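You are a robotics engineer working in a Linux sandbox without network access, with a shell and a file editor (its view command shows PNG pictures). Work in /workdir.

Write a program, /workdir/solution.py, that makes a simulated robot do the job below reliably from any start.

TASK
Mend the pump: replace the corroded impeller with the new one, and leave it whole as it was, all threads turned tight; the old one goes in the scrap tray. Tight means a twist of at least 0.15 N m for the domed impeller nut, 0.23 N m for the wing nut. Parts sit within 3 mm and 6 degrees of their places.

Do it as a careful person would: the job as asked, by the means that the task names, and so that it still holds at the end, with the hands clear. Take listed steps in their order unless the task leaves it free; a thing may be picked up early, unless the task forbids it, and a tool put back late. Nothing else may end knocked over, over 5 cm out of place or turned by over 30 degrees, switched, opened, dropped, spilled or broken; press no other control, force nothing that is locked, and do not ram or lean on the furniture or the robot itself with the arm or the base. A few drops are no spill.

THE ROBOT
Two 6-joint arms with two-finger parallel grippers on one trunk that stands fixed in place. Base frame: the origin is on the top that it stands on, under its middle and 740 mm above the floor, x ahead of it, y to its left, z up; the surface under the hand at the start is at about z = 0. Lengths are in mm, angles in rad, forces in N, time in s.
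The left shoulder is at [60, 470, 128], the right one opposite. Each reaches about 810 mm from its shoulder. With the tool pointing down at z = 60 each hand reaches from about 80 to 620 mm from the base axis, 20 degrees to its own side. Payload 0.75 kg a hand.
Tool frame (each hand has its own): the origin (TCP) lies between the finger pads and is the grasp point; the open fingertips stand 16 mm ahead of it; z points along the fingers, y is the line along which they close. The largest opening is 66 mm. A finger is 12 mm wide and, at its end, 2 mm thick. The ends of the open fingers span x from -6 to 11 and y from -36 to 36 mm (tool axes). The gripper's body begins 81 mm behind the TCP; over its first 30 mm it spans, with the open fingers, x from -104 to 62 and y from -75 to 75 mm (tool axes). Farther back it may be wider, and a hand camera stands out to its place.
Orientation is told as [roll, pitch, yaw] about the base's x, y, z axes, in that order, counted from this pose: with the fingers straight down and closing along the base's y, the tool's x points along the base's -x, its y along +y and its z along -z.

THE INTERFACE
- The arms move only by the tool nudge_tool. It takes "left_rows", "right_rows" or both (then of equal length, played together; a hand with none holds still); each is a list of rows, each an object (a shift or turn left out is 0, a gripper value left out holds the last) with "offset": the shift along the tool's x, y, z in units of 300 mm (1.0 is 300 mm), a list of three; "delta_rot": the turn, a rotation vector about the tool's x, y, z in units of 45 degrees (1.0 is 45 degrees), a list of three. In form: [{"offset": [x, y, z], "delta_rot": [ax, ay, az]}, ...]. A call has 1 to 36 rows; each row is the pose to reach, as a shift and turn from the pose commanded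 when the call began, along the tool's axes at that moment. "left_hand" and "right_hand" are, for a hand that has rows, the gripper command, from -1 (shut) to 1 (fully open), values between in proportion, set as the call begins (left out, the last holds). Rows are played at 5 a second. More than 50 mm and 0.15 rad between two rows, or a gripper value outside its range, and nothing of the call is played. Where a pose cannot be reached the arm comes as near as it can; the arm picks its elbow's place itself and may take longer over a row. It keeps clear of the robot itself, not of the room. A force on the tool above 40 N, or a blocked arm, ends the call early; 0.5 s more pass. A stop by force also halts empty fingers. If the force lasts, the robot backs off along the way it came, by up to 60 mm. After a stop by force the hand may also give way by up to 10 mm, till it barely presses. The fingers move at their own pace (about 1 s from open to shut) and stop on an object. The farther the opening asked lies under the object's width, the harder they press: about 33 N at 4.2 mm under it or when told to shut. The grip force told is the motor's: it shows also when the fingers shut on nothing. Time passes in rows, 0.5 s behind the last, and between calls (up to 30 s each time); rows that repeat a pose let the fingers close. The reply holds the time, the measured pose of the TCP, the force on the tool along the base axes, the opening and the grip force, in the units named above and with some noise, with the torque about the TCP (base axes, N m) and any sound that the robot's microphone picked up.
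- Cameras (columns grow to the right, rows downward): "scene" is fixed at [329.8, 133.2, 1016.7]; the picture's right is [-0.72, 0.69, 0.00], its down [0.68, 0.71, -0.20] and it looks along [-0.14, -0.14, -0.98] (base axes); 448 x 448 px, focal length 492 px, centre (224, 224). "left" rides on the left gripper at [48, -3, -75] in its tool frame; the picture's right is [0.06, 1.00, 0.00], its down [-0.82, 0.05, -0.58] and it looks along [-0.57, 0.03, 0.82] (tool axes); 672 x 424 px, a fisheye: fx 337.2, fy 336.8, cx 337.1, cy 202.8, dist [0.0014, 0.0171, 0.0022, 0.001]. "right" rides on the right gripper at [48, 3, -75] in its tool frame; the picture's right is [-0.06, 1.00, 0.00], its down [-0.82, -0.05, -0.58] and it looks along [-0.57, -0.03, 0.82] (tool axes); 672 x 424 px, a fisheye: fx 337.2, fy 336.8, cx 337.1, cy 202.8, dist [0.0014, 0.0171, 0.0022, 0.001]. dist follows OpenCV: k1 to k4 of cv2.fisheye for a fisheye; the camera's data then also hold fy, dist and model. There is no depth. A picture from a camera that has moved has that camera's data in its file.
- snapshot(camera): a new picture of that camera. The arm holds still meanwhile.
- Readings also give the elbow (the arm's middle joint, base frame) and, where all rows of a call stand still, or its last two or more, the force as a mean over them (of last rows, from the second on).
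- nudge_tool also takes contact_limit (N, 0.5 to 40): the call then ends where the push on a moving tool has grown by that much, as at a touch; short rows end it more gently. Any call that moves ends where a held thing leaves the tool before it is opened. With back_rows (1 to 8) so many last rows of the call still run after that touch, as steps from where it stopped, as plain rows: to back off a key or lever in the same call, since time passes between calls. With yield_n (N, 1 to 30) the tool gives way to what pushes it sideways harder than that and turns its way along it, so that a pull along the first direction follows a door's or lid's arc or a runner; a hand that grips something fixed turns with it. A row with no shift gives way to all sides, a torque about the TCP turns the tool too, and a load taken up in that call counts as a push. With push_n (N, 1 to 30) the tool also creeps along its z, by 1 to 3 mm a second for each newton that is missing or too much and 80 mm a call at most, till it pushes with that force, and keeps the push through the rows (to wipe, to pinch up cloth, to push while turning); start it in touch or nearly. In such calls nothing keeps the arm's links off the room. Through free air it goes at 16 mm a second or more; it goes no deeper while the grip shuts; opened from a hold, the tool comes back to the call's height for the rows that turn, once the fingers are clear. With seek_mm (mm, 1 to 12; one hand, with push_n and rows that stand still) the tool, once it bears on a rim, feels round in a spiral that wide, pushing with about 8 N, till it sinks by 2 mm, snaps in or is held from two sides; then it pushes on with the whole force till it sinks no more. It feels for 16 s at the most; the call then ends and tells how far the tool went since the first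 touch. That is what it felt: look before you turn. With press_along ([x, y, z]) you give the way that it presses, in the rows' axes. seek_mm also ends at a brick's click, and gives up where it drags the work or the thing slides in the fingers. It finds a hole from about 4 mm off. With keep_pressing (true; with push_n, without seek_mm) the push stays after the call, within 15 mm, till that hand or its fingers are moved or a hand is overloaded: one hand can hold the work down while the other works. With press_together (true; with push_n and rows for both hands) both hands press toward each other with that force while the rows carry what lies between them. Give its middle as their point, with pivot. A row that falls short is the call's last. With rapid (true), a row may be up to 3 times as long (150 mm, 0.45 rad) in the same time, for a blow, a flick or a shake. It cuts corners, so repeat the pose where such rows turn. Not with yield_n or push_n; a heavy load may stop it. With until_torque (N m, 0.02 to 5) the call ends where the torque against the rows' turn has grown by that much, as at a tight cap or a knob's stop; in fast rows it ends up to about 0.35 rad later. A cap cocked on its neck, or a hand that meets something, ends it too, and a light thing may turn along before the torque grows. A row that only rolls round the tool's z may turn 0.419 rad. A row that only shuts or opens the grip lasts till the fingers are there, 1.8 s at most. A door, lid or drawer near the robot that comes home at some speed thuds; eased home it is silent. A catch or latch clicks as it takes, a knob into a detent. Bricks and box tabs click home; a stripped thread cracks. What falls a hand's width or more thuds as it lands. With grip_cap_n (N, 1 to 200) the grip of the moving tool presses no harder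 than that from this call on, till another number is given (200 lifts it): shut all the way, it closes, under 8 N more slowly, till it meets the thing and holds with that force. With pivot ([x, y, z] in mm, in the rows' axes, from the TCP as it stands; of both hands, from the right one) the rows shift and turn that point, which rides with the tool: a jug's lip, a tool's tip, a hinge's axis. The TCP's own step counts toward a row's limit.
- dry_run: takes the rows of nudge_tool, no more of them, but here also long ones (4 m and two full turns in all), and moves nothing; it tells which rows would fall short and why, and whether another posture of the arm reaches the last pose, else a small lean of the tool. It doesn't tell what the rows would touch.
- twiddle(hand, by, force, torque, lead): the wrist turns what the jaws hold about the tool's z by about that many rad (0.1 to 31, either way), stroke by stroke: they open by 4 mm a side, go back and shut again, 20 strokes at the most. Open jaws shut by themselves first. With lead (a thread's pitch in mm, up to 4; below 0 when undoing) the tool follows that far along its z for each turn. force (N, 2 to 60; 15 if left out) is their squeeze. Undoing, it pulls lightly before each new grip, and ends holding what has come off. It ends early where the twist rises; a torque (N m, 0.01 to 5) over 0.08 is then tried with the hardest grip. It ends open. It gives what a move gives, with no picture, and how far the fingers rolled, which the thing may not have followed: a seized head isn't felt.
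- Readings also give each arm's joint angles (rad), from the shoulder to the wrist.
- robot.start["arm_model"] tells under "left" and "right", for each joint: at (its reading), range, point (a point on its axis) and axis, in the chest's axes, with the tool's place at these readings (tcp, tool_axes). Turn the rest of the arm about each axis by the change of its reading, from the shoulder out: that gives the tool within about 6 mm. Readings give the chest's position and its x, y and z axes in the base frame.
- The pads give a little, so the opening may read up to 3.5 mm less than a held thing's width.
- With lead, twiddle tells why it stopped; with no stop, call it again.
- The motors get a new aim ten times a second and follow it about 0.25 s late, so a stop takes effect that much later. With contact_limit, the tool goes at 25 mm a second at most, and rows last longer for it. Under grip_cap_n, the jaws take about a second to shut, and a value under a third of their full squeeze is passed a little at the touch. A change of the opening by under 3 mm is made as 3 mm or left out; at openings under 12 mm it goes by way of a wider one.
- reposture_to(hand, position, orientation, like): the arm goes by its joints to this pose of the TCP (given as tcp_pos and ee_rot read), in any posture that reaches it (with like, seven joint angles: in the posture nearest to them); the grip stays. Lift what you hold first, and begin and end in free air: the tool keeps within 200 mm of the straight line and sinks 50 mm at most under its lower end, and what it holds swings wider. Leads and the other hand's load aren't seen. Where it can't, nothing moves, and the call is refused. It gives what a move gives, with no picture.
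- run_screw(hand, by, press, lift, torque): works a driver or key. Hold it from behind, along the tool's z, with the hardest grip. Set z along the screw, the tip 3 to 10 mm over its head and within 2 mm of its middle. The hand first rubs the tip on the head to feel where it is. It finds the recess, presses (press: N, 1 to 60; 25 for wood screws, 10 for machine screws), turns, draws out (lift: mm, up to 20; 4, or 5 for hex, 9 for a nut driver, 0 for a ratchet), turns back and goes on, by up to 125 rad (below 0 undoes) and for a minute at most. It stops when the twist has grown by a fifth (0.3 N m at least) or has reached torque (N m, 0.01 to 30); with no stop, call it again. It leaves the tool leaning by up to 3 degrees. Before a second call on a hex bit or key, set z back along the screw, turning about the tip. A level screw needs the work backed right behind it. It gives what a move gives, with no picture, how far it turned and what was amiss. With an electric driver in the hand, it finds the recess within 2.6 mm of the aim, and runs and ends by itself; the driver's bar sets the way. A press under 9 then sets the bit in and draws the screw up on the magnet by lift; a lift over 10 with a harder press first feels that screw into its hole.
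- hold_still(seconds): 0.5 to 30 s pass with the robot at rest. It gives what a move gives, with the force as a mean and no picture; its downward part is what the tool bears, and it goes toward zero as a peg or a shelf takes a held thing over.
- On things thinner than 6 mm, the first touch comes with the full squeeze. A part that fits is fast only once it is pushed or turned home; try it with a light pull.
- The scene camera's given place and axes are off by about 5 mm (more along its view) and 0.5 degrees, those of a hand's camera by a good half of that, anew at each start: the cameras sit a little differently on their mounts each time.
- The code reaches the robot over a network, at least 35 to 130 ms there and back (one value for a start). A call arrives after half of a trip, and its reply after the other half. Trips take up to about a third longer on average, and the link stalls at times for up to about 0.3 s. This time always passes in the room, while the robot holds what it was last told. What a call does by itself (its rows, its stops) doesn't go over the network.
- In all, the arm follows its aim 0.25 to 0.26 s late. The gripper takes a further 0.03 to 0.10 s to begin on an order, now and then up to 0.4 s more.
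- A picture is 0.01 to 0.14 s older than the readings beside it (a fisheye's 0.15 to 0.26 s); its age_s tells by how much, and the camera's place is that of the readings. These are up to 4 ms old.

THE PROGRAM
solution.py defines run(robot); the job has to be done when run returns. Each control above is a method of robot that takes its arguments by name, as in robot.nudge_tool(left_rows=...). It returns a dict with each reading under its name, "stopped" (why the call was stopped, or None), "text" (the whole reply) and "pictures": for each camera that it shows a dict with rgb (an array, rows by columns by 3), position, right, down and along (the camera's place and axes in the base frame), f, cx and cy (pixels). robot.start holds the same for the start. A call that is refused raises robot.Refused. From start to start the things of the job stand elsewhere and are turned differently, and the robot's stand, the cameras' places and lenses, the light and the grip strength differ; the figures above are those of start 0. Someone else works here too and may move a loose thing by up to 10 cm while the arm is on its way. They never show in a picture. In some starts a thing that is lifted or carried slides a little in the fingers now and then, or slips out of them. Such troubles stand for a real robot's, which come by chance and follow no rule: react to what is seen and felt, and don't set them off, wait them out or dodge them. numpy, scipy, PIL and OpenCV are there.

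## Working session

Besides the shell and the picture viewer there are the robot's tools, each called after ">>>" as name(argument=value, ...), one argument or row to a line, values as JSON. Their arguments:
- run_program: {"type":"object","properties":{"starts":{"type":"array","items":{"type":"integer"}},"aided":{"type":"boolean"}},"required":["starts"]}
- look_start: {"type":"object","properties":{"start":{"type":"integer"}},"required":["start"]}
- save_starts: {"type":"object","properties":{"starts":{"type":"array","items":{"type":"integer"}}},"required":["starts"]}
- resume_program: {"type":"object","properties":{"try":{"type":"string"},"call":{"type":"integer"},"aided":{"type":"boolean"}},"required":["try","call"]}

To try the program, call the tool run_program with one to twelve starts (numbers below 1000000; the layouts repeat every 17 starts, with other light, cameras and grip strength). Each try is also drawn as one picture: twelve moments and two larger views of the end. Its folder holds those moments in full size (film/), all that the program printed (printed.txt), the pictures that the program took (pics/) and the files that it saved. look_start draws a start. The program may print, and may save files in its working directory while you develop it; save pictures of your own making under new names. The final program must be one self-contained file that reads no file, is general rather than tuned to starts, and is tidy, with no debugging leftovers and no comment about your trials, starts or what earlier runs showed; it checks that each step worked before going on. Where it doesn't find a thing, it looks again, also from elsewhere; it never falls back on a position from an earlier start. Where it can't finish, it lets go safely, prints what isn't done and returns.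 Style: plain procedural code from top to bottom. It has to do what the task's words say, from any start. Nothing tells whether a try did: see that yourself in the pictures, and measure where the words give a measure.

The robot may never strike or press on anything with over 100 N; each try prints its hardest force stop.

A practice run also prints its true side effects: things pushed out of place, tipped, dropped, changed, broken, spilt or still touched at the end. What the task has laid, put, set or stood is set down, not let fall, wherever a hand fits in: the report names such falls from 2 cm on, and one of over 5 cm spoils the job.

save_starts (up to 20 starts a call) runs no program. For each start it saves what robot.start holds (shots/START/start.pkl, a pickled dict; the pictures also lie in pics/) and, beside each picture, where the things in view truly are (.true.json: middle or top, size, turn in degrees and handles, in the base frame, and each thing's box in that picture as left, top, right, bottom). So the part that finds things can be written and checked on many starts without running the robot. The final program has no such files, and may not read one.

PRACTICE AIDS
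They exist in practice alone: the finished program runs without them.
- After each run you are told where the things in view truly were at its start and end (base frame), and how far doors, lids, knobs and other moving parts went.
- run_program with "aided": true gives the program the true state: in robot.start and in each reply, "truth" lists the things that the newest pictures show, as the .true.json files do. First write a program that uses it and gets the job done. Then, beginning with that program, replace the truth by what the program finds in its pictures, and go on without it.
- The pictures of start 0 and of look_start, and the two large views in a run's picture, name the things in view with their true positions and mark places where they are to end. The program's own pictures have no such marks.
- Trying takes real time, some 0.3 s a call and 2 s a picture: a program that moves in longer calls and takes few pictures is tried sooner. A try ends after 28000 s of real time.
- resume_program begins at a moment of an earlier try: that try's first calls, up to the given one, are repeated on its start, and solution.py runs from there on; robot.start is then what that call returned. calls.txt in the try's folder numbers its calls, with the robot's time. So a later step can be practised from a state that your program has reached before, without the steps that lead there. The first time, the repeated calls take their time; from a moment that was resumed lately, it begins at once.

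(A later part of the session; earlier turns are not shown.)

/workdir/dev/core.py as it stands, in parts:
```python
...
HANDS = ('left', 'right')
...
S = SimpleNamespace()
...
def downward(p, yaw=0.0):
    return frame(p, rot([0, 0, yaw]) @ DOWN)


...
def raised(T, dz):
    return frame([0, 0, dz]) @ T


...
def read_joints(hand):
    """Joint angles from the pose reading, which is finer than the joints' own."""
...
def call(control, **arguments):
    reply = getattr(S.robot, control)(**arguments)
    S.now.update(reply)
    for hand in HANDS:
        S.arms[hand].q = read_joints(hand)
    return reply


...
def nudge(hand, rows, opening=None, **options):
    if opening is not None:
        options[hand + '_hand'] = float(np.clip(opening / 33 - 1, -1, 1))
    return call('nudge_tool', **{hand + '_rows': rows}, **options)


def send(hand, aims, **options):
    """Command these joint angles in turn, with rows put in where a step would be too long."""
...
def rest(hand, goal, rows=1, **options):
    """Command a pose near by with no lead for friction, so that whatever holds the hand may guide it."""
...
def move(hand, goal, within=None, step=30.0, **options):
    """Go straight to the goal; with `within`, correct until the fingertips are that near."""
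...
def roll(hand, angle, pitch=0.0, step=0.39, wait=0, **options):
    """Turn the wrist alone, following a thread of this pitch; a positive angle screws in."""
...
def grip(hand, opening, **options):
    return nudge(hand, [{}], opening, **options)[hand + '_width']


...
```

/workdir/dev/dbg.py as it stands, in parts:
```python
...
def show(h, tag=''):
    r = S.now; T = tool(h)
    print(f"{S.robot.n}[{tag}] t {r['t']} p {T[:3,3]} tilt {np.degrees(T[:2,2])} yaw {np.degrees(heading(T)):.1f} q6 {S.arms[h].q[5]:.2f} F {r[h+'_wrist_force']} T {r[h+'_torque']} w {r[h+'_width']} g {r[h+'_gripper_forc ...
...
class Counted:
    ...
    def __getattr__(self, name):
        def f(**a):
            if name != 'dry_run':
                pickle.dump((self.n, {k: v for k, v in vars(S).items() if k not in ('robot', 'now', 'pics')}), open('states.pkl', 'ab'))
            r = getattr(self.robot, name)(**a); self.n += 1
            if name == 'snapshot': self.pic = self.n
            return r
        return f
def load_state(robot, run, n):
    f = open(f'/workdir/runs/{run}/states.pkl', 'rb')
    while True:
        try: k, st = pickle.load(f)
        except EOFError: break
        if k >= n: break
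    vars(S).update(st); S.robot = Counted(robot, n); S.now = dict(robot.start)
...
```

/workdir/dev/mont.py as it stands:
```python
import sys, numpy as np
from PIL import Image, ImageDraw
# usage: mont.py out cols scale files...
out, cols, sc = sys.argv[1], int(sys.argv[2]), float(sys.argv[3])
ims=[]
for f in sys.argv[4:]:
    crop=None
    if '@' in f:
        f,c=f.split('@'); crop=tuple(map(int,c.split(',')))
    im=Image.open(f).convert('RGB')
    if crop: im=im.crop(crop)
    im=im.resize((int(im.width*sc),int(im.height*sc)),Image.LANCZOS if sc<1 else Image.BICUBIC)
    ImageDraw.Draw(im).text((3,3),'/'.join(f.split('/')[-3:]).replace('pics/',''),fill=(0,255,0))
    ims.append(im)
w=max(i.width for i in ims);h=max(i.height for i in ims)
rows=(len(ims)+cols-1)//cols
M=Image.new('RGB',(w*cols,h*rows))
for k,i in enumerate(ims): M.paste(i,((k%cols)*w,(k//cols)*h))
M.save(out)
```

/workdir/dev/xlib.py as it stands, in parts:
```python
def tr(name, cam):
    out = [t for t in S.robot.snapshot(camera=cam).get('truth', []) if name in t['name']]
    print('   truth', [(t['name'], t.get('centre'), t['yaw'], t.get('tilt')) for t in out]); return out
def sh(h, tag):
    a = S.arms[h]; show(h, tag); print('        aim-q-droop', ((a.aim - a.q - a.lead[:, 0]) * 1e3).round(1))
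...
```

```bash
cd /workdir; cut -c1-230 runs/018_start6/printed.txt | head -36;  python dev/mont.py /tmp/m.png 3 0.5 $(ls runs/018_start6/ov_*.jpg | head -9)
```

```text
   saw dome 0.62 113 [ 18.82 179.72  -0.07] [-0.    0.12] in tool [-7.11 -0.25 54.56] [0.07 0.57]
419[down] t 727.5 p [ 19.32 179.58  17.93] tilt [ 0.   -0.41] yaw -29.1 q6 1.28 F [-0.5, -0.7, 0.4] T [0.01, 0.03, -0.04] w 36.0 g 0.2 
   saw dome 0.6 107 [ 18.81 179.29   0.35] [-0.    0.13] in tool [ 0.32 -0.14 17.81] [-0.37 -0.49]
421[grip] t 729.3 p [ 19.58 181.8   18.16] tilt [0.08 0.07] yaw -28.7 q6 1.29 F [-0.1, 1.0, 0.0] T [0.01, 0.03, -0.02] w 18.7 g 32.1 
   saw dome 0.66 73 [ 19.59 181.42   0.26] [-0.    0.13] in tool [-0.13  0.07 17.76] [-0.19  0.1 ]
   saw held 0.73 73 [164.57  69.22 165.76] [28.82  1.23] in tool [-0.06  0.11 17.86] [-0.6   0.05]
off [-0.3  -0.36 17.5 ]
   saw held 0.66 73 [160.93  68.8  145.5 ] [97.35  0.74] in tool [ 0.    0.05 17.57] [-0.51  0.07]
pump fit 0.59 266 [ 0.29 -0.01 -0.39 -0.04  0.11 -0.11]
   truth [('domed impeller nut', [159.0, 70.0, 155.0], 5.0, 1)]
434[over] t 743.6 p [161.11  68.55 157.47] tilt [0.21 0.03] yaw 69.1 q6 2.61 F [-0.1, 2.1, -0.4] T [-0.02, 0.0, -0.03] w 18.7 g 32.2 
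[  0.09   0.37 139.97]
435[push] t 746.0 p [161.35  68.84 152.3 ] tilt [ 0.01 -0.02] yaw 69.4 q6 2.61 F [0.7, -1.3, -1.1] T [-0.04, 0.06, 0.02] w 18.7 g 32.0 stopped in row 8 (left hand): the force on the tool changed by as much
[ -0.2    0.54 134.8 ]
   truth [('domed impeller nut', [160.0, 70.0, 144.0], 6.0, 0)]
437[seek] t 763.4 p [161.38  68.73 151.86] tilt [-0.13 -0.3 ] yaw 68.3 q6 2.59 F [-1.6, -3.4, 6.0] T [0.07, -0.09, 0.06] w 18.7 g 31.9 
   >> the left tool went since the first touch: [0.0, 0.0, -0.3]
[  0.01   0.53 134.36]
   truth [('domed impeller nut', [160.0, 70.0, 144.0], 5.0, 0)]
439[st1] t 767.3 p [161.49  68.53 151.27] tilt [-0.3  -0.29] yaw -110.5 q6 -0.53 F [0.0, -5.2, 2.9] T [0.01, 0.19, 0.06] w 18.7 g 32.1 
440[pull 0.0] t 768.3 p [161.49  68.53 151.28] tilt [-0.3  -0.35] yaw -110.9 q6 -0.54 F [0.9, -5.8, -11.0] T [-0.13, 0.03, 0.06] w 18.7 g 31.9 
   truth [('domed impeller nut', [160.0, 70.0, 143.0], -174.0, 0), ('wing nut', [36.0, 232.0, 11.0], -100.0, 0), ('wing nut', [87.0, 198.0, 11.0], -100.0, 0)]
445[grip] t 774.5 p [162.9   72.51 150.99] tilt [-0.12  0.72] yaw 68.6 q6 2.59 F [-1.5, 2.2, 1.7] T [-0.04, 0.04, -0.06] w 18.4 g 31.6 
446[st2] t 777.7 p [159.97  64.65 150.71] tilt [-0.4  -1.04] yaw -110.8 q6 -0.54 F [-1.2, -10.9, 0.0] T [-0.23, 0.09, -0.01] w 18.7 g 31.9 
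   truth [('domed impeller nut', [160.0, 70.0, 143.0], 6.0, 0), ('wing nut', [36.0, 232.0, 11.0], -100.0, 0), ('wing nut', [87.0, 198.0, 11.0], -100.0, 0)]
450[grip] t 783.0 p [162.82  71.7  149.92] tilt [-0.44  0.76] yaw 68.2 q6 2.58 F [-1.7, 1.2, 3.1] T [0.04, -0.02, -0.04] w 18.4 g 31.8 
451[st3] t 786.2 p [160.29  64.94 149.52] tilt [-0.49 -1.01] yaw -110.9 q6 -0.54 F [-1.2, -11.0, 0.0] T [-0.21, 0.14, 0.07] w 18.7 g 32.1 
453[grip] t 791.2 p [163.    72.22 148.36] tilt [-0.15  0.91] yaw 68.2 q6 2.58 F [-1.2, -2.4, -0.3] T [0.04, 0.14, -0.02] w 18.7 g 32.7 
454[st4] t 794.3 p [160.07  64.87 148.09] tilt [-0.25 -0.96] yaw -111.0 q6 -0.54 F [0.2, -11.0, -0.9] T [-0.2, 0.06, -0.02] w 18.7 g 32.0 
456[grip] t 799.5 p [163.03  72.7  148.29] tilt [-0.49  0.95] yaw 68.3 q6 2.58 F [-1.5, 1.6, 1.5] T [0.1, 0.02, -0.01] w 18.7 g 31.8 
457[st5] t 802.7 p [159.77  64.17 148.02] tilt [-0.39 -1.04] yaw -110.8 q6 -0.53 F [-0.8, -10.0, 0.2] T [-0.26, 0.12, -0.01] w 18.7 g 31.8 
459[grip] t 807.7 p [162.91  71.81 147.29] tilt [-0.31  0.84] yaw 68.5 q6 2.59 F [-1.1, -0.4, 0.2] T [0.04, 0.05, -0.01] w 18.7 g 32.1 
460[st6] t 810.5 p [160.39  65.26 146.88] tilt [-0.43 -0.79] yaw -111.1 q6 -0.54 F [-1.1, -10.5, 0.1] T [-0.22, 0.13, 0.02] w 18.7 g 31.7 
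462[grip] t 815.5 p [163.01  72.62 145.86] tilt [-0.24  1.  ] yaw 68.3 q6 2.58 F [-0.8, -0.1, 2.1] T [0.05, 0.01, -0.05] w 18.7 g 31.7 
463[st7] t 818.7 p [159.98  64.77 145.59] tilt [-0.35 -0.93] yaw -111.0 q6 -0.54 F [-0.9, -12.3, -1.4] T [-0.25, 0.09, 0.03] w 18.7 g 31.5 
465[grip] t 823.8 p [163.11  72.53 145.44] tilt [-0.23  1.12] yaw 68.5 q6 2.59 F [-0.6, -0.4, -1.5] T [0.05, 0.01, -0.02] w 18.7 g 31.9 
```

View /tmp/m.png

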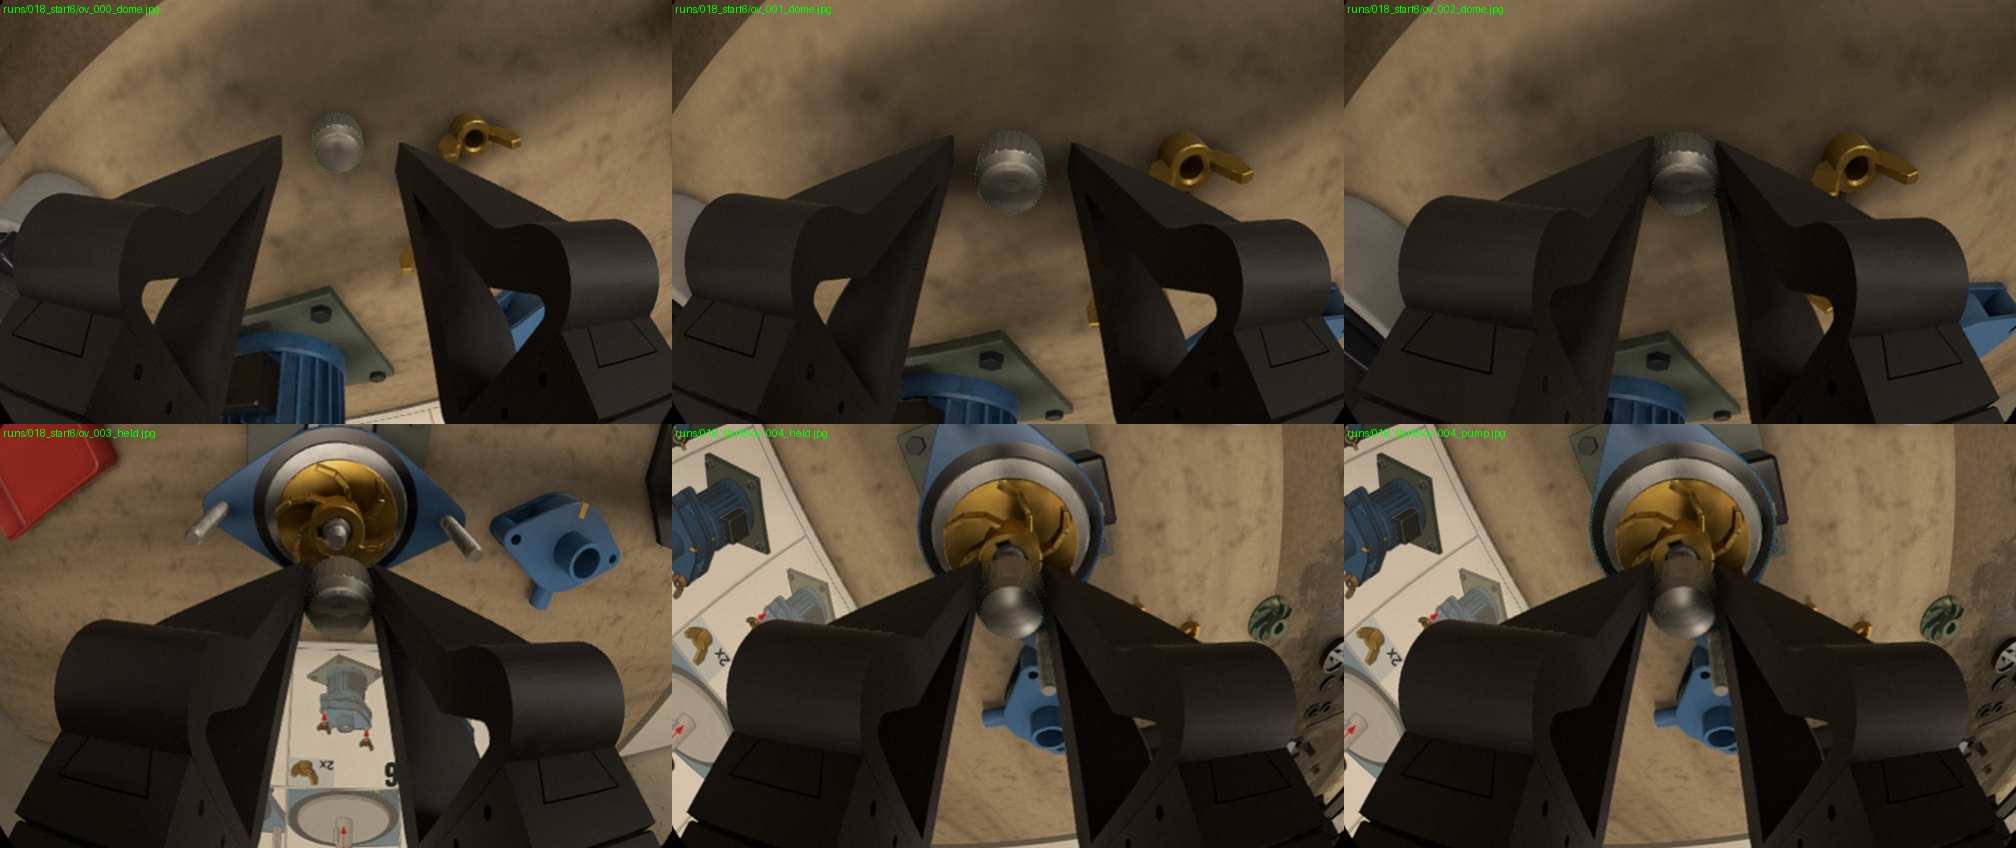

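```bash
cd /workdir; python - <<'E'
s=open('dev/dbg.py').read()
s=s.replace("""            if name == 'snapshot': self.pic = self.n
""","""            if name == 'snapshot': self.pic = self.n
            pickle.dump((self.n, name, a, {k: v for k, v in r.items() if k != 'pictures'}), open('replies.pkl', 'ab'))
""")
open('dev/dbg.py','w').write(s)
E
cat > dev/x11.py <<'E'
def run(robot):
    load_state(robot, '018_start6', 479)
    for h in HANDS: S.arms[h].q = read_joints(h)
    h = 'left'; S.tag = 'dome'; arm = S.arms[h]
    nudge(h, [{}] * 4); sh(h, 'still')
    grip(h, 34); nudge(h, [{}] * 4); sh(h, 'open')
    c = np.array([161.45, 68.6, 0])
    arm.doubt[:, 0, 0] += 0.01 ** 2
    for d in ((0, 0, 175), (10, 0, 165), (0, 10, 175), (-10, 0, 165), (0, -10, 175), (0, 0, 165)):
        move(h, downward(c + d, 0.3)); sh(h, 'free'); print('   lead', arm.lead[:, 0] * 1e3)
    for d in ((0, 0, 200), (30, 0, 170), (0, 30, 200)):
        r = move(h, downward(c + d, 0.3), step=2, contact_limit=.5); sh(h, 'stop')
        nudge(h, [{}] * 4); sh(h, 'still')
        for d in ((0, 0, 185), (10, 0, 165), (0, 10, 175), (0, 0, 165)):
            move(h, downward(c + d, 0.3)); sh(h, 'free'); print('   lead', arm.lead[:, 0] * 1e3)
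    G = downward(c + [0, 0, 147.5], 1.2)
    move(h, raised(G, 20)); move(h, G, within=.5, step=8); rest(h, G, 5, opening=0); sh(h, 'grip')
    base = arm.aim.copy()
    for j in range(5):
        for s in (1, -1):
            a = base.copy(); a[j] += s * (0.02 if j < 3 else 0.04)
            send(h, [a] * 4); sh(h, f'j{j}')
    send(h, [base] * 4); sh(h, 'base')
    tr('dome', h)
    for k in range(26):
        roll(h, .15, 1.25); nudge(h, [{}] * 2); sh(h, f'turn{k}')
        if k % 3 == 2: tr('dome', h)
        if abs(S.now[h + '_torque'][2]) > .7: break
    tr('dome', h)
    call('hold_still', seconds=.7); show(h, 'end')
E
cat dev/core.py dev/dbg.py dev/xlib.py dev/x11.py > solution.py; tail -2 runs/018_start6/calls.txt
```

```text
480 859.9 s snapshot
481 861.2 s hold_still
```

>>> resume_program(
  try="018_start6",
  call=479,
  aided=true,
)

```text
start 6: the program ran to its end; ended at 965 s after 108 calls; force stops 0; side effects: none; picture: runs/019_start6/film.png
truly, at the start (base frame, mm): new impeller middle [174.0, -48.0, 10.0], turned 167.0 degrees; blue pump casing middle [172.0, 70.0, 125.0], turned -90.0 degrees; domed impeller nut middle [160.0, 70.0, 136.0], turned -90.0 degrees; wing nut middle [160.0, 128.0, 138.0], turned -90.0 degrees; wing nut middle [160.0, 12.0, 138.0], turned -90.0 degrees; scrap top [111.0, -201.0, 4.0], turned -68.0 degrees; pump leaflet middle [416.0, 44.0, 133.0], turned -89.0 degrees; twenty tooth gear middle [400.0, 350.0, 10.0], turned -82.0 degrees; scrap tray middle [111.0, -201.0, 16.0], turned -68.0 degrees
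truly, at the end (base frame, mm): new impeller middle [160.0, 70.0, 117.0], turned -97.0 degrees; blue pump casing middle [196.0, 273.0, 29.0], turned -90.0 degrees; domed impeller nut middle [160.0, 70.0, 136.0], turned -15.0 degrees; wing nut middle [36.0, 232.0, 11.0], turned -100.0 degrees; wing nut middle [87.0, 198.0, 11.0], turned -100.0 degrees; corroded impeller middle [-66.0, 249.0, 10.0], turned -90.0 degrees; scrap top [111.0, -201.0, 4.0], turned -68.0 degrees; pump leaflet middle [416.0, 44.0, 133.0], turned -89.0 degrees; scrap tray middle [111.0, -201.0, 16.0], turned -68.0 degrees; twenty tooth gear middle [400.0, 350.0, 10.0], turned -82.0 degrees
t [-0.27  0.18] yaw -68.1 q6 0.21 F [-0.8, -0.6, 1.1] T [0.04, 0.02, 0.06] w 18.4 g 31.7 
        aim-q-droop [ 1.1 -1.1  2.9 -3.8 -5.9 -8.9]
564[turn16] t 946.4 p [161.08  69.95 147.37] tilt [-0.39  0.44] yaw -76.6 q6 0.06 F [-1.1, 0.9, 0.4] T [0.03, -0.1, 0.14] w 18.7 g 32.0 
        aim-q-droop [  2.2  -1.1   2.9  -4.8 -10.8 -10.4]
566[turn17] t 948.2 p [161.27  71.15 147.21] tilt [-0.32  0.73] yaw -85.3 q6 -0.09 F [-1.2, 3.7, 2.4] T [0.05, 0.07, 0.12] w 18.4 g 31.8 
        aim-q-droop [  2.1  -0.6   1.6  -2.2 -14.6  -8.8]
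   truth [('domed impeller nut', [160.0, 70.0, 136.0], -8.0, 0)]
569[turn18] t 950.0 p [161.57  72.25 147.27] tilt [-0.25  0.88] yaw -93.7 q6 -0.24 F [-1.7, 4.6, 4.1] T [0.05, 0.14, 0.12] w 18.4 g 31.8 
        aim-q-droop [  2.6   1.2  -0.6  -0.3 -16.6 -11.8]
571[turn19] t 951.8 p [162.3   73.33 147.44] tilt [-0.37  1.12] yaw -102.2 q6 -0.39 F [-0.1, 6.3, 4.2] T [0.16, 0.02, 0.14] w 18.0 g 32.0 
        aim-q-droop [  5.4   1.2   0.   -1.2 -21.7 -11. ]
573[turn20] t 953.6 p [163.2   73.23 147.23] tilt [-0.19  1.11] yaw -110.5 q6 -0.54 F [-0.7, 5.8, 2.7] T [0.2, 0.06, 0.22] w 18.0 g 32.0 
        aim-q-droop [  6.    0.7   0.2   1.8 -20.3 -15.2]
   truth [('domed impeller nut', [160.0, 70.0, 136.0], -12.0, 0)]
576[turn21] t 955.5 p [164.13  73.51 147.15] tilt [-0.2   0.97] yaw -119.2 q6 -0.69 F [-0.5, 6.9, 0.2] T [0.08, -0.07, 0.17] w 17.6 g 32.2 
        aim-q-droop [  8.8   2.2  -2.2   1.  -17.2 -10.7]
578[turn22] t 957.2 p [165.54  74.1  147.31] tilt [-0.05  1.09] yaw -127.6 q6 -0.84 F [-0.3, 5.4, -0.1] T [0.08, 0.03, 0.16] w 16.9 g 32.3 
        aim-q-droop [ 11.    2.2  -1.4   4.1 -19.3 -12.4]
580[turn23] t 959.0 p [166.97  73.98 147.21] tilt [0.   1.08] yaw -135.7 q6 -0.98 F [0.4, 6.4, 0.4] T [0.06, 0.02, 0.15] w 16.6 g 32.0 
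        aim-q-droop [ 13.8   0.8   0.2   5.  -19.1 -18.9]
   truth [('domed impeller nut', [160.0, 70.0, 136.0], -15.0, 0)]
583[turn24] t 960.8 p [168.89  73.76 147.41] tilt [0.27 0.93] yaw -144.3 q6 -1.13 F [1.0, 5.4, 0.4] T [0.03, -0.01, 0.12] w 15.1 g 31.9 
        aim-q-droop [ 16.3   1.1   0.6   9.  -16.  -17.4]
585[turn25] t 963.3 p [174.79  75.16 149.9 ] tilt [0.64 0.74] yaw -152.9 q6 -1.29 F [0.2, 0.6, 0.5] T [-0.04, 0.02, 0.01] w 0.0 g 24.8 
        aim-q-droop [ 28.4   5.3   3.3  14.6 -17.9   0. ]
   truth [('domed impeller nut', [160.0, 70.0, 136.0], -15.0, 0)]
587[end] t 964.6 p [174.89  75.06 150.  ] tilt [0.64 0.74] yaw -152.9 q6 -1.29 F [-1.5, -0.6, 0.3] T [-0.02, -0.03, 0.03] w 0.0 g 24.7
```

```bash
cd /workdir; cut -c1-170 runs/019_start6/printed.txt | head -135
```

```text
480[still] t 861.2 p [165.26  67.7  143.48] tilt [ 0.09 -0.47] yaw -12.6 q6 1.17 F [0.5, -1.2, 0.3] T [0.07, -0.05, -0.07] w 18.7 g 31.9 
        aim-q-droop [ 7.  -4.8  2.6  3.1  6.  -5.4]
482[open] t 863.6 p [165.07  66.7  143.23] tilt [ 0.05 -0.74] yaw -12.3 q6 1.18 F [0.7, -0.8, 1.0] T [0.01, 0.04, -0.07] w 33.8 g 0.1 
        aim-q-droop [ 6.9 -5.1  2.1  1.  11.2 -9.1]
483[free] t 865.6 p [164.44  66.83 172.  ] tilt [-0.02  0.03] yaw 17.9 q6 1.71 F [-0.2, 2.0, -0.6] T [-0.05, 0.03, -0.04] w 33.8 g 0.1 
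        aim-q-droop [  4.8 -11.7  -9.1  -1.4   2.2   5.9]
   lead [-10.52 -74.25   4.88  19.84 -25.52 -16.66]
484[free] t 866.6 p [171.41  69.63 162.79] tilt [ 0.18 -0.02] yaw 17.5 q6 1.68 F [-0.6, -0.5, 1.7] T [0.02, -0.01, 0.05] w 33.8 g 0.0 
        aim-q-droop [-5.1 13.   3.5  1.8  2.6 -9.1]
   lead [-10.96 -72.68  -1.19  19.84 -20.4  -20.05]
485[free] t 867.6 p [161.98  78.55 176.64] tilt [0.11 0.06] yaw 17.4 q6 1.70 F [1.3, -2.5, 0.1] T [0.0, 0.0, -0.02] w 33.8 g 0.1 
        aim-q-droop [  4.8 -11.7  12.5   2.4  -1.7   4.2]
   lead [-10.88 -72.76   1.05  21.02 -22.74 -21.25]
486[free] t 868.5 p [152.04  68.46 166.11] tilt [-0.23  0.05] yaw 17.3 q6 1.72 F [-0.6, 2.0, -0.3] T [0.01, 0.01, -0.04] w 33.8 g 0.0 
        aim-q-droop [ 6.9 10.6 -5.1 -0.9 -6.1  7.2]
   lead [ -9.89 -73.23   2.91  19.56 -24.69 -20.71]
487[free] t 869.5 p [162.32  59.17 174.29] tilt [-0.13  0.29] yaw 17.3 q6 1.70 F [-0.7, 2.6, -1.1] T [-0.05, 0.02, 0.02] w 33.8 g 0.1 
        aim-q-droop [-3.   9.9 -7.9 -1.9 -0.6 -5.7]
   lead [ -8.83 -74.29   3.52  19.19 -26.3  -20.5 ]
488[free] t 870.5 p [161.92  68.19 164.72] tilt [ 0.01 -0.12] yaw 17.0 q6 1.70 F [0.7, -2.9, 0.3] T [0.01, -0.02, 0.04] w 33.8 g 0.0 
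        aim-q-droop [ -4.  -11.9   8.8  -1.7  -0.4  -3.6]
   lead [ -8.43 -74.49   3.43  19.04 -25.23 -18.92]
489[stop] t 871.8 p [163.13  66.19 166.43] tilt [ 0.44 -1.06] yaw 16.9 q6 1.69 F [0.3, -1.8, 0.2] T [0.04, 0.02, 0.02] w 33.8 g 0.0 stopped in row 2 (left hand): the forc
        aim-q-droop [ 0.  0. -0.  0. -0.  0.]
490[still] t 873.1 p [163.53  65.29 165.98] tilt [ 0.49 -1.35] yaw 16.9 q6 1.69 F [0.7, -1.3, 0.4] T [0.01, -0.02, 0.02] w 33.8 g 0.0 
        aim-q-droop [ 0.6 -0.1 -1.5 -0.4  6.7  0.6]
491[free] t 874.1 p [161.5   68.94 183.15] tilt [-0.03 -0.37] yaw 17.1 q6 1.70 F [0.0, 0.3, -1.4] T [-0.01, -0.01, -0.03] w 33.8 g 0.1 
        aim-q-droop [  4.8 -11.4  -9.2   1.1   4.6   6.3]
   lead [ -7.17 -69.92  -8.93  17.17 -13.72 -15.45]
492[free] t 875.1 p [170.86  67.05 164.39] tilt [ 0.28 -0.02] yaw 17.8 q6 1.69 F [-0.4, 0.2, 1.7] T [0.04, 0.01, 0.02] w 33.8 g 0.1 
        aim-q-droop [ -6.9   9.8  10.4   0.9  -0.9 -13.9]
   lead [ -9.52 -71.89  -7.27  19.52 -12.68 -23.72]
493[free] t 876.1 p [161.59  78.65 174.75] tilt [-0.1   0.15] yaw 17.1 q6 1.69 F [1.4, -3.5, 1.1] T [-0.07, 0.0, -0.01] w 33.8 g 0.0 
        aim-q-droop [  5.3 -12.7  10.1   0.7   0.3   7.3]
   lead [ -9.18 -72.68  -6.52  19.14 -13.73 -23.05]
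494[free] t 877.1 p [163.06  69.77 164.59] tilt [-0.05  0.04] yaw 17.2 q6 1.69 F [-0.4, 2.0, -0.7] T [0.01, -0.01, -0.01] w 33.8 g 0.0 
        aim-q-droop [  8.   12.6 -11.4  -1.8  -1.3   9.5]
   lead [ -7.62 -72.16  -7.71  18.9  -13.4  -21.49]
495[stop] t 878.3 p [164.57  68.85 164.8 ] tilt [ 0.04 -0.04] yaw 17.3 q6 1.69 F [0.5, -0.4, 0.9] T [0.05, 0.03, -0.02] w 33.8 g 0.2 stopped in row 2 (left hand): the for
        aim-q-droop [ 0.  0. -0.  0. -0. -0.]
496[still] t 879.6 p [164.57  68.85 164.69] tilt [0.08 0.03] yaw 17.2 q6 1.69 F [0.6, -0.7, -0.7] T [0.01, 0.05, -0.04] w 33.8 g 0.1 
        aim-q-droop [-0.5 -0.7  0.7  0.9 -1.   1.4]
497[free] t 880.6 p [159.74  68.29 182.43] tilt [-0.13  0.47] yaw 17.1 q6 1.70 F [0.6, -0.4, -0.5] T [-0.03, 0.0, -0.03] w 33.8 g 0.0 
        aim-q-droop [  4.5 -11.7  -9.    1.3   1.6   6.1]
   lead [-11.37 -78.18  -7.73  18.71 -15.21 -23.14]
498[free] t 881.6 p [172.23  69.21 164.38] tilt [0.01 0.13] yaw 17.1 q6 1.67 F [0.5, 0.1, 0.9] T [0.0, 0.02, 0.04] w 33.8 g 0.0 
        aim-q-droop [-4.  11.3  8.4  2.4 -2.1 -4.6]
   lead [-10.43 -78.45  -8.48  18.71 -15.35 -21.23]
499[free] t 882.6 p [160.97  78.06 176.27] tilt [ 0.04 -0.04] yaw 17.1 q6 1.69 F [0.3, -2.7, 1.2] T [0.04, -0.01, -0.05] w 33.8 g 0.0 
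        aim-q-droop [  3.8 -11.7  11.7   1.5  -0.1   6.4]
   lead [-11.1  -78.52  -6.69  18.94 -16.66 -21.15]
500[free] t 883.6 p [161.61  68.41 164.81] tilt [ 0.14 -0.17] yaw 17.3 q6 1.70 F [-0.7, 2.6, -0.8] T [0.04, 0.0, -0.04] w 33.8 g 0.0 
        aim-q-droop [  4.4  12.5 -10.8   2.7   1.2   4.3]
   lead [-11.27 -78.04  -7.58  18.94 -15.14 -22.08]
501[stop] t 884.9 p [161.72  68.2  166.26] tilt [ 0.14 -0.48] yaw 17.3 q6 1.70 F [-0.1, 0.0, 0.7] T [-0.02, -0.02, 0.02] w 33.8 g 0.0 stopped in row 2 (left hand): the fo
        aim-q-droop [-0.  0.  0.  0.  0. -0.]
502[still] t 886.3 p [161.72  68.1  166.26] tilt [ 0.14 -0.48] yaw 17.3 q6 1.70 F [-0.3, 0.4, -0.1] T [0.03, 0.02, 0.02] w 33.8 g 0.1 
        aim-q-droop [-0.1 -0.3  0.4 -0.  -0.1 -0.1]
503[free] t 887.3 p [161.98  67.65 183.89] tilt [ 0.07 -0.02] yaw 17.0 q6 1.70 F [-0.2, -0.1, -0.8] T [-0.02, -0.04, -0.02] w 33.8 g 0.1 
        aim-q-droop [ -0.1 -11.7  -9.    0.8   2.5  -5.9]
   lead [-11.27 -81.41  -6.53  18.94 -12.65 -18.92]
504[free] t 888.3 p [171.21  69.34 161.65] tilt [-0.01  0.32] yaw 17.2 q6 1.68 F [0.3, -0.8, 1.3] T [0.01, 0.0, 0.06] w 33.8 g 0.1 
        aim-q-droop [-4.8 10.3  5.7  1.5  0.4 -6.9]
   lead [-11.97 -82.91 -10.5   20.16 -10.28 -19.62]
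505[free] t 889.3 p [160.17  80.07 174.83] tilt [-0.07  0.18] yaw 17.6 q6 1.70 F [0.9, -2.6, 0.4] T [-0.02, -0.04, -0.02] w 33.8 g 0.0 
        aim-q-droop [ 3.8 -9.5  5.9  1.2  0.9  1.3]
   lead [-12.98 -81.5  -12.64  19.97 -10.91 -22.98]
506[free] t 890.3 p [161.93  69.59 164.29] tilt [-0.01  0.07] yaw 17.3 q6 1.70 F [-0.6, 2.6, -1.1] T [0.0, 0.04, 0.03] w 33.8 g 0.1 
        aim-q-droop [  5.8  12.5 -12.    1.6  -0.7  -6.4]
   lead [-12.34 -80.96 -14.22  19.97 -10.33 -23.14]
513[grip] t 900.2 p [161.37  68.55 147.61] tilt [-0.15  0.08] yaw 68.7 q6 2.60 F [-0.6, 0.4, -0.7] T [-0.06, -0.15, -0.08] w 18.7 g 31.7 
        aim-q-droop [ 0.8 -1.3  2.2 -2.2 -2.8  3.1]
514[j0] t 901.6 p [161.46  69.06 147.48] tilt [0.09 0.06] yaw 68.5 q6 2.60 F [2.2, 0.3, -1.5] T [0.02, 0.24, 0.03] w 18.7 g 32.2 
        aim-q-droop [19.4  1.  -1.5  1.8 -0.2  4. ]
515[j0] t 903.0 p [161.46  68.66 147.49] tilt [-0.02  0.1 ] yaw 68.6 q6 2.60 F [-1.6, 0.8, -0.6] T [-0.01, -0.17, -0.06] w 18.7 g 32.0 
        aim-q-droop [-19.9  -1.    1.4   0.   -2.1   2. ]
516[j1] t 904.4 p [161.47  68.86 147.49] tilt [-0.03  0.1 ] yaw 68.8 q6 2.60 F [-1.3, 3.9, 5.7] T [0.02, -0.05, -0.03] w 18.7 g 32.2 
        aim-q-droop [ 0.2 19.6  0.5 -0.1 -2.   0.1]
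517[j1] t 905.7 p [161.47  68.85 147.39] tilt [-0.08  0.12] yaw 68.8 q6 2.60 F [1.2, -3.1, -9.7] T [0.0, 0.02, -0.02] w 18.7 g 32.1 
        aim-q-droop [  0.6 -20.8   0.8  -0.9  -2.3   0.7]
518[j2] t 907.1 p [161.58  68.95 147.44] tilt [ 0.   -0.21] yaw 68.8 q6 2.60 F [2.3, -4.9, 5.1] T [0.1, 0.08, 0.01] w 18.7 g 32.4 
        aim-q-droop [ 1.   3.2 15.2 -0.9  5.1  0.8]
519[j2] t 908.5 p [161.47  68.85 147.48] tilt [-0.11  0.25] yaw 68.9 q6 2.60 F [0.1, 2.1, -9.3] T [-0.14, -0.06, 0.02] w 18.7 g 31.9 
        aim-q-droop [  0.6  -2.3 -16.9  -0.8  -5.5  -1.3]
520[j3] t 909.9 p [161.7   69.06 147.54] tilt [-1.32 -0.  ] yaw 69.7 q6 2.60 F [2.7, 0.7, -1.2] T [0.03, -0.3, -0.01] w 18.7 g 32.0 
        aim-q-droop [11.6 -2.5  3.5 17.3 -6.9 -0.8]
521[j3] t 911.3 p [161.24  68.55 147.61] tilt [1.11 0.45] yaw 67.9 q6 2.60 F [-3.2, -1.3, -0.5] T [0.01, 0.36, -0.01] w 18.7 g 32.0 
        aim-q-droop [-10.5  -1.9   3.  -18.9  -4.2   0.2]
522[j4] t 912.7 p [161.55  68.86 147.82] tilt [-0.03  0.52] yaw 68.7 q6 2.60 F [3.7, -12.7, -2.5] T [-0.24, -0.16, -0.02] w 18.7 g 31.7 
        aim-q-droop [-0.5 -4.8  7.9  1.8 28.  -0.7]
523[j4] t 914.1 p [161.26  68.75 147.78] tilt [-0.11  0.24] yaw 68.8 q6 2.60 F [-3.4, 12.9, 5.3] T [0.34, 0.1, 0.01] w 18.7 g 32.3 
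        aim-q-droop [  0.   -2.2   4.   -0.8 -46.4   0.1]
524[base] t 915.4 p [161.36  68.85 147.78] tilt [-0.11  0.24] yaw 68.8 q6 2.60 F [-0.3, 0.8, 0.5] T [-0.03, -0.01, -0.02] w 18.7 g 31.7 
        aim-q-droop [ 0.3 -1.9  3.7 -0.8 -6.3  0.4]
   truth [('domed impeller nut', [160.0, 70.0, 137.0], 114.0, 0)]
527[turn0] t 917.3 p [161.47  68.85 147.79] tilt [-0.08  0.16] yaw 60.7 q6 2.46 F [-0.1, 1.0, 1.8] T [0.06, -0.02, 0.06] w 18.7 g 31.7 
        aim-q-droop [ 0.5 -1.   2.5 -0.7 -4.5 -8.6]
529[turn1] t 919.1 p [161.47  68.85 147.79] tilt [-0.11  0.17] yaw 52.0 q6 2.31 F [-0.1, 0.4, 0.7] T [-0.03, -0.04, 0.03] w 18.7 g 32.3 
        aim-q-droop [ 0.7 -1.2  2.8 -1.1 -5.  -6.6]
531[turn2] t 920.8 p [161.57  68.84 147.7 ] tilt [-0.12  0.12] yaw 43.4 q6 2.16 F [-0.6, -0.5, 0.9] T [-0.03, -0.03, 0.05] w 18.7 g 31.5 
        aim-q-droop [ 1.2 -0.8  2.2 -1.5 -3.9 -6.3]
   truth [('domed impeller nut', [160.0, 70.0, 137.0], 88.0, 0)]
534[turn3] t 922.9 p [161.56  68.75 147.69] tilt [-0.04  0.14] yaw 35.0 q6 2.01 F [-0.2, 0.2, -0.3] T [0.09, 0.04, 0.04] w 18.7 g 31.9 
        aim-q-droop [  0.4  -1.    2.5  -0.   -4.  -10.6]
536[turn4] t 924.6 p [161.67  68.75 147.7 ] tilt [-0.04  0.08] yaw 26.2 q6 1.86 F [-1.2, -1.7, -0.1] T [-0.03, -0.04, 0.04] w 18.7 g 31.9 
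        aim-q-droop [ 0.7 -0.5  1.9 -0.2 -2.9 -7.4]
538[turn5] t 926.5 p [161.68  68.64 147.61] tilt [-0.12  0.05] yaw 17.7 q6 1.71 F [0.1, 0.5, 0.2] T [0.08, 0.02, 0.04] w 18.7 g 32.0 
        aim-q-droop [ 1.4 -0.7  2.  -1.8 -2.6 -7.4]
   truth [('domed impeller nut', [160.0, 70.0, 137.0], 63.0, 0)]
541[turn6] t 928.5 p [161.67  68.64 147.62] tilt [-0.09 -0.  ] yaw 9.3 q6 1.56 F [0.4, -1.0, 1.3] T [0.13, 0.05, 0.06] w 18.7 g 31.7 
        aim-q-droop [  1.3  -0.1   1.2  -1.5  -1.5 -10.7]
543[turn7] t 930.2 p [161.67  68.54 147.62] tilt [-0.12  0.02] yaw 0.2 q6 1.40 F [-0.5, -0.2, 0.0] T [-0.04, -0.04, 0.04] w 18.7 g 32.0 
        aim-q-droop [ 1.4 -0.8  2.3 -2.  -2.4 -2.4]
545[turn8] t 932.0 p [161.67  68.55 147.52] tilt [-0.09 -0.03] yaw -8.0 q6 1.26 F [0.9, -0.5, 0.7] T [0.0, -0.02, 0.0] w 18.7 g 32.3 
        aim-q-droop [ 1.3 -0.1  1.1 -1.7 -0.8 -9.5]
   truth [('domed impeller nut', [160.0, 70.0, 137.0], 37.0, 0)]
548[turn9] t 933.8 p [161.67  68.45 147.52] tilt [-0.11  0.01] yaw -16.9 q6 1.10 F [0.1, 0.2, 0.0] T [-0.09, -0.01, 0.04] w 18.7 g 32.1 
        aim-q-droop [ 1.3 -0.9  2.3 -1.8 -2.1 -3.3]
550[turn10] t 935.5 p [161.67  68.35 147.52] tilt [-0.14  0.03] yaw -25.1 q6 0.96 F [-0.2, -0.4, 0.3] T [0.06, 0.02, 0.08] w 18.7 g 31.8 
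        aim-q-droop [ 1.4 -1.5  3.2 -2.2 -2.8 -9.9]
552[turn11] t 937.3 p [161.58  68.34 147.53] tilt [-0.22 -0.04] yaw -34.0 q6 0.80 F [-1.0, -0.7, 1.0] T [-0.03, -0.05, 0.03] w 18.7 g 31.7 
        aim-q-droop [ 2.  -0.8  2.5 -3.9 -1.9 -3.8]
   truth [('domed impeller nut', [160.0, 70.0, 136.0], 11.0, 0)]
555[turn12] t 939.1 p [161.57  68.35 147.42] tilt [-0.15  0.01] yaw -42.2 q6 0.66 F [0.1, 0.1, 0.4] T [-0.08, -0.08, 0.04] w 18.7 g 32.3 
        aim-q-droop [  1.3  -1.3   2.9  -2.4  -2.4 -11.6]
557[turn13] t 940.9 p [161.47  68.35 147.42] tilt [-0.21  0.05] yaw -50.7 q6 0.51 F [-0.3, 0.9, 0.5] T [-0.15, 0.04, 0.13] w 18.7 g 32.2 
        aim-q-droop [  1.5  -1.8   3.7  -3.4  -3.6 -12.9]
559[turn14] t 942.8 p [161.48  68.35 147.43] tilt [-0.24 -0.01] yaw -59.4 q6 0.36 F [-1.1, -0.6, 0.5] T [-0.01, 0.14, 0.09] w 18.7 g 32.3 
        aim-q-droop [  1.9  -1.2   3.   -4.2  -2.7 -11.3]
   truth [('domed impeller nut', [160.0, 70.0, 136.0], -3.0, 0)]
562[turn15] t 944.6 p [161.07  68.95 147.4 ] tilt [-0.27  0.18] yaw -68.1 q6 0.21 F [-0.8, -0.6, 1.1] T [0.04, 0.02, 0.06] w 18.4 g 31.7 
        aim-q-droop [ 1.1 -1.1  2.9 -3.8 -5.9 -8.9]
564[turn16] t 946.4 p [161.08  69.95 147.37] tilt [-0.39  0.44] yaw -76.6 q6 0.06 F [-1.1, 0.9, 0.4] T [0.03, -0.1, 0.14] w 18.7 g 32.0 
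        aim-q-droop [  2.2  -1.1   2.9  -4.8 -10.8 -10.4]
566[turn17] t 948.2 p [161.27  71.15 147.21] tilt [-0.32  0.73] yaw -85.3 q6 -0.09 F [-1.2, 3.7, 2.4] T [0.05, 0.07, 0.12] w 18.4 g 31.8 
```

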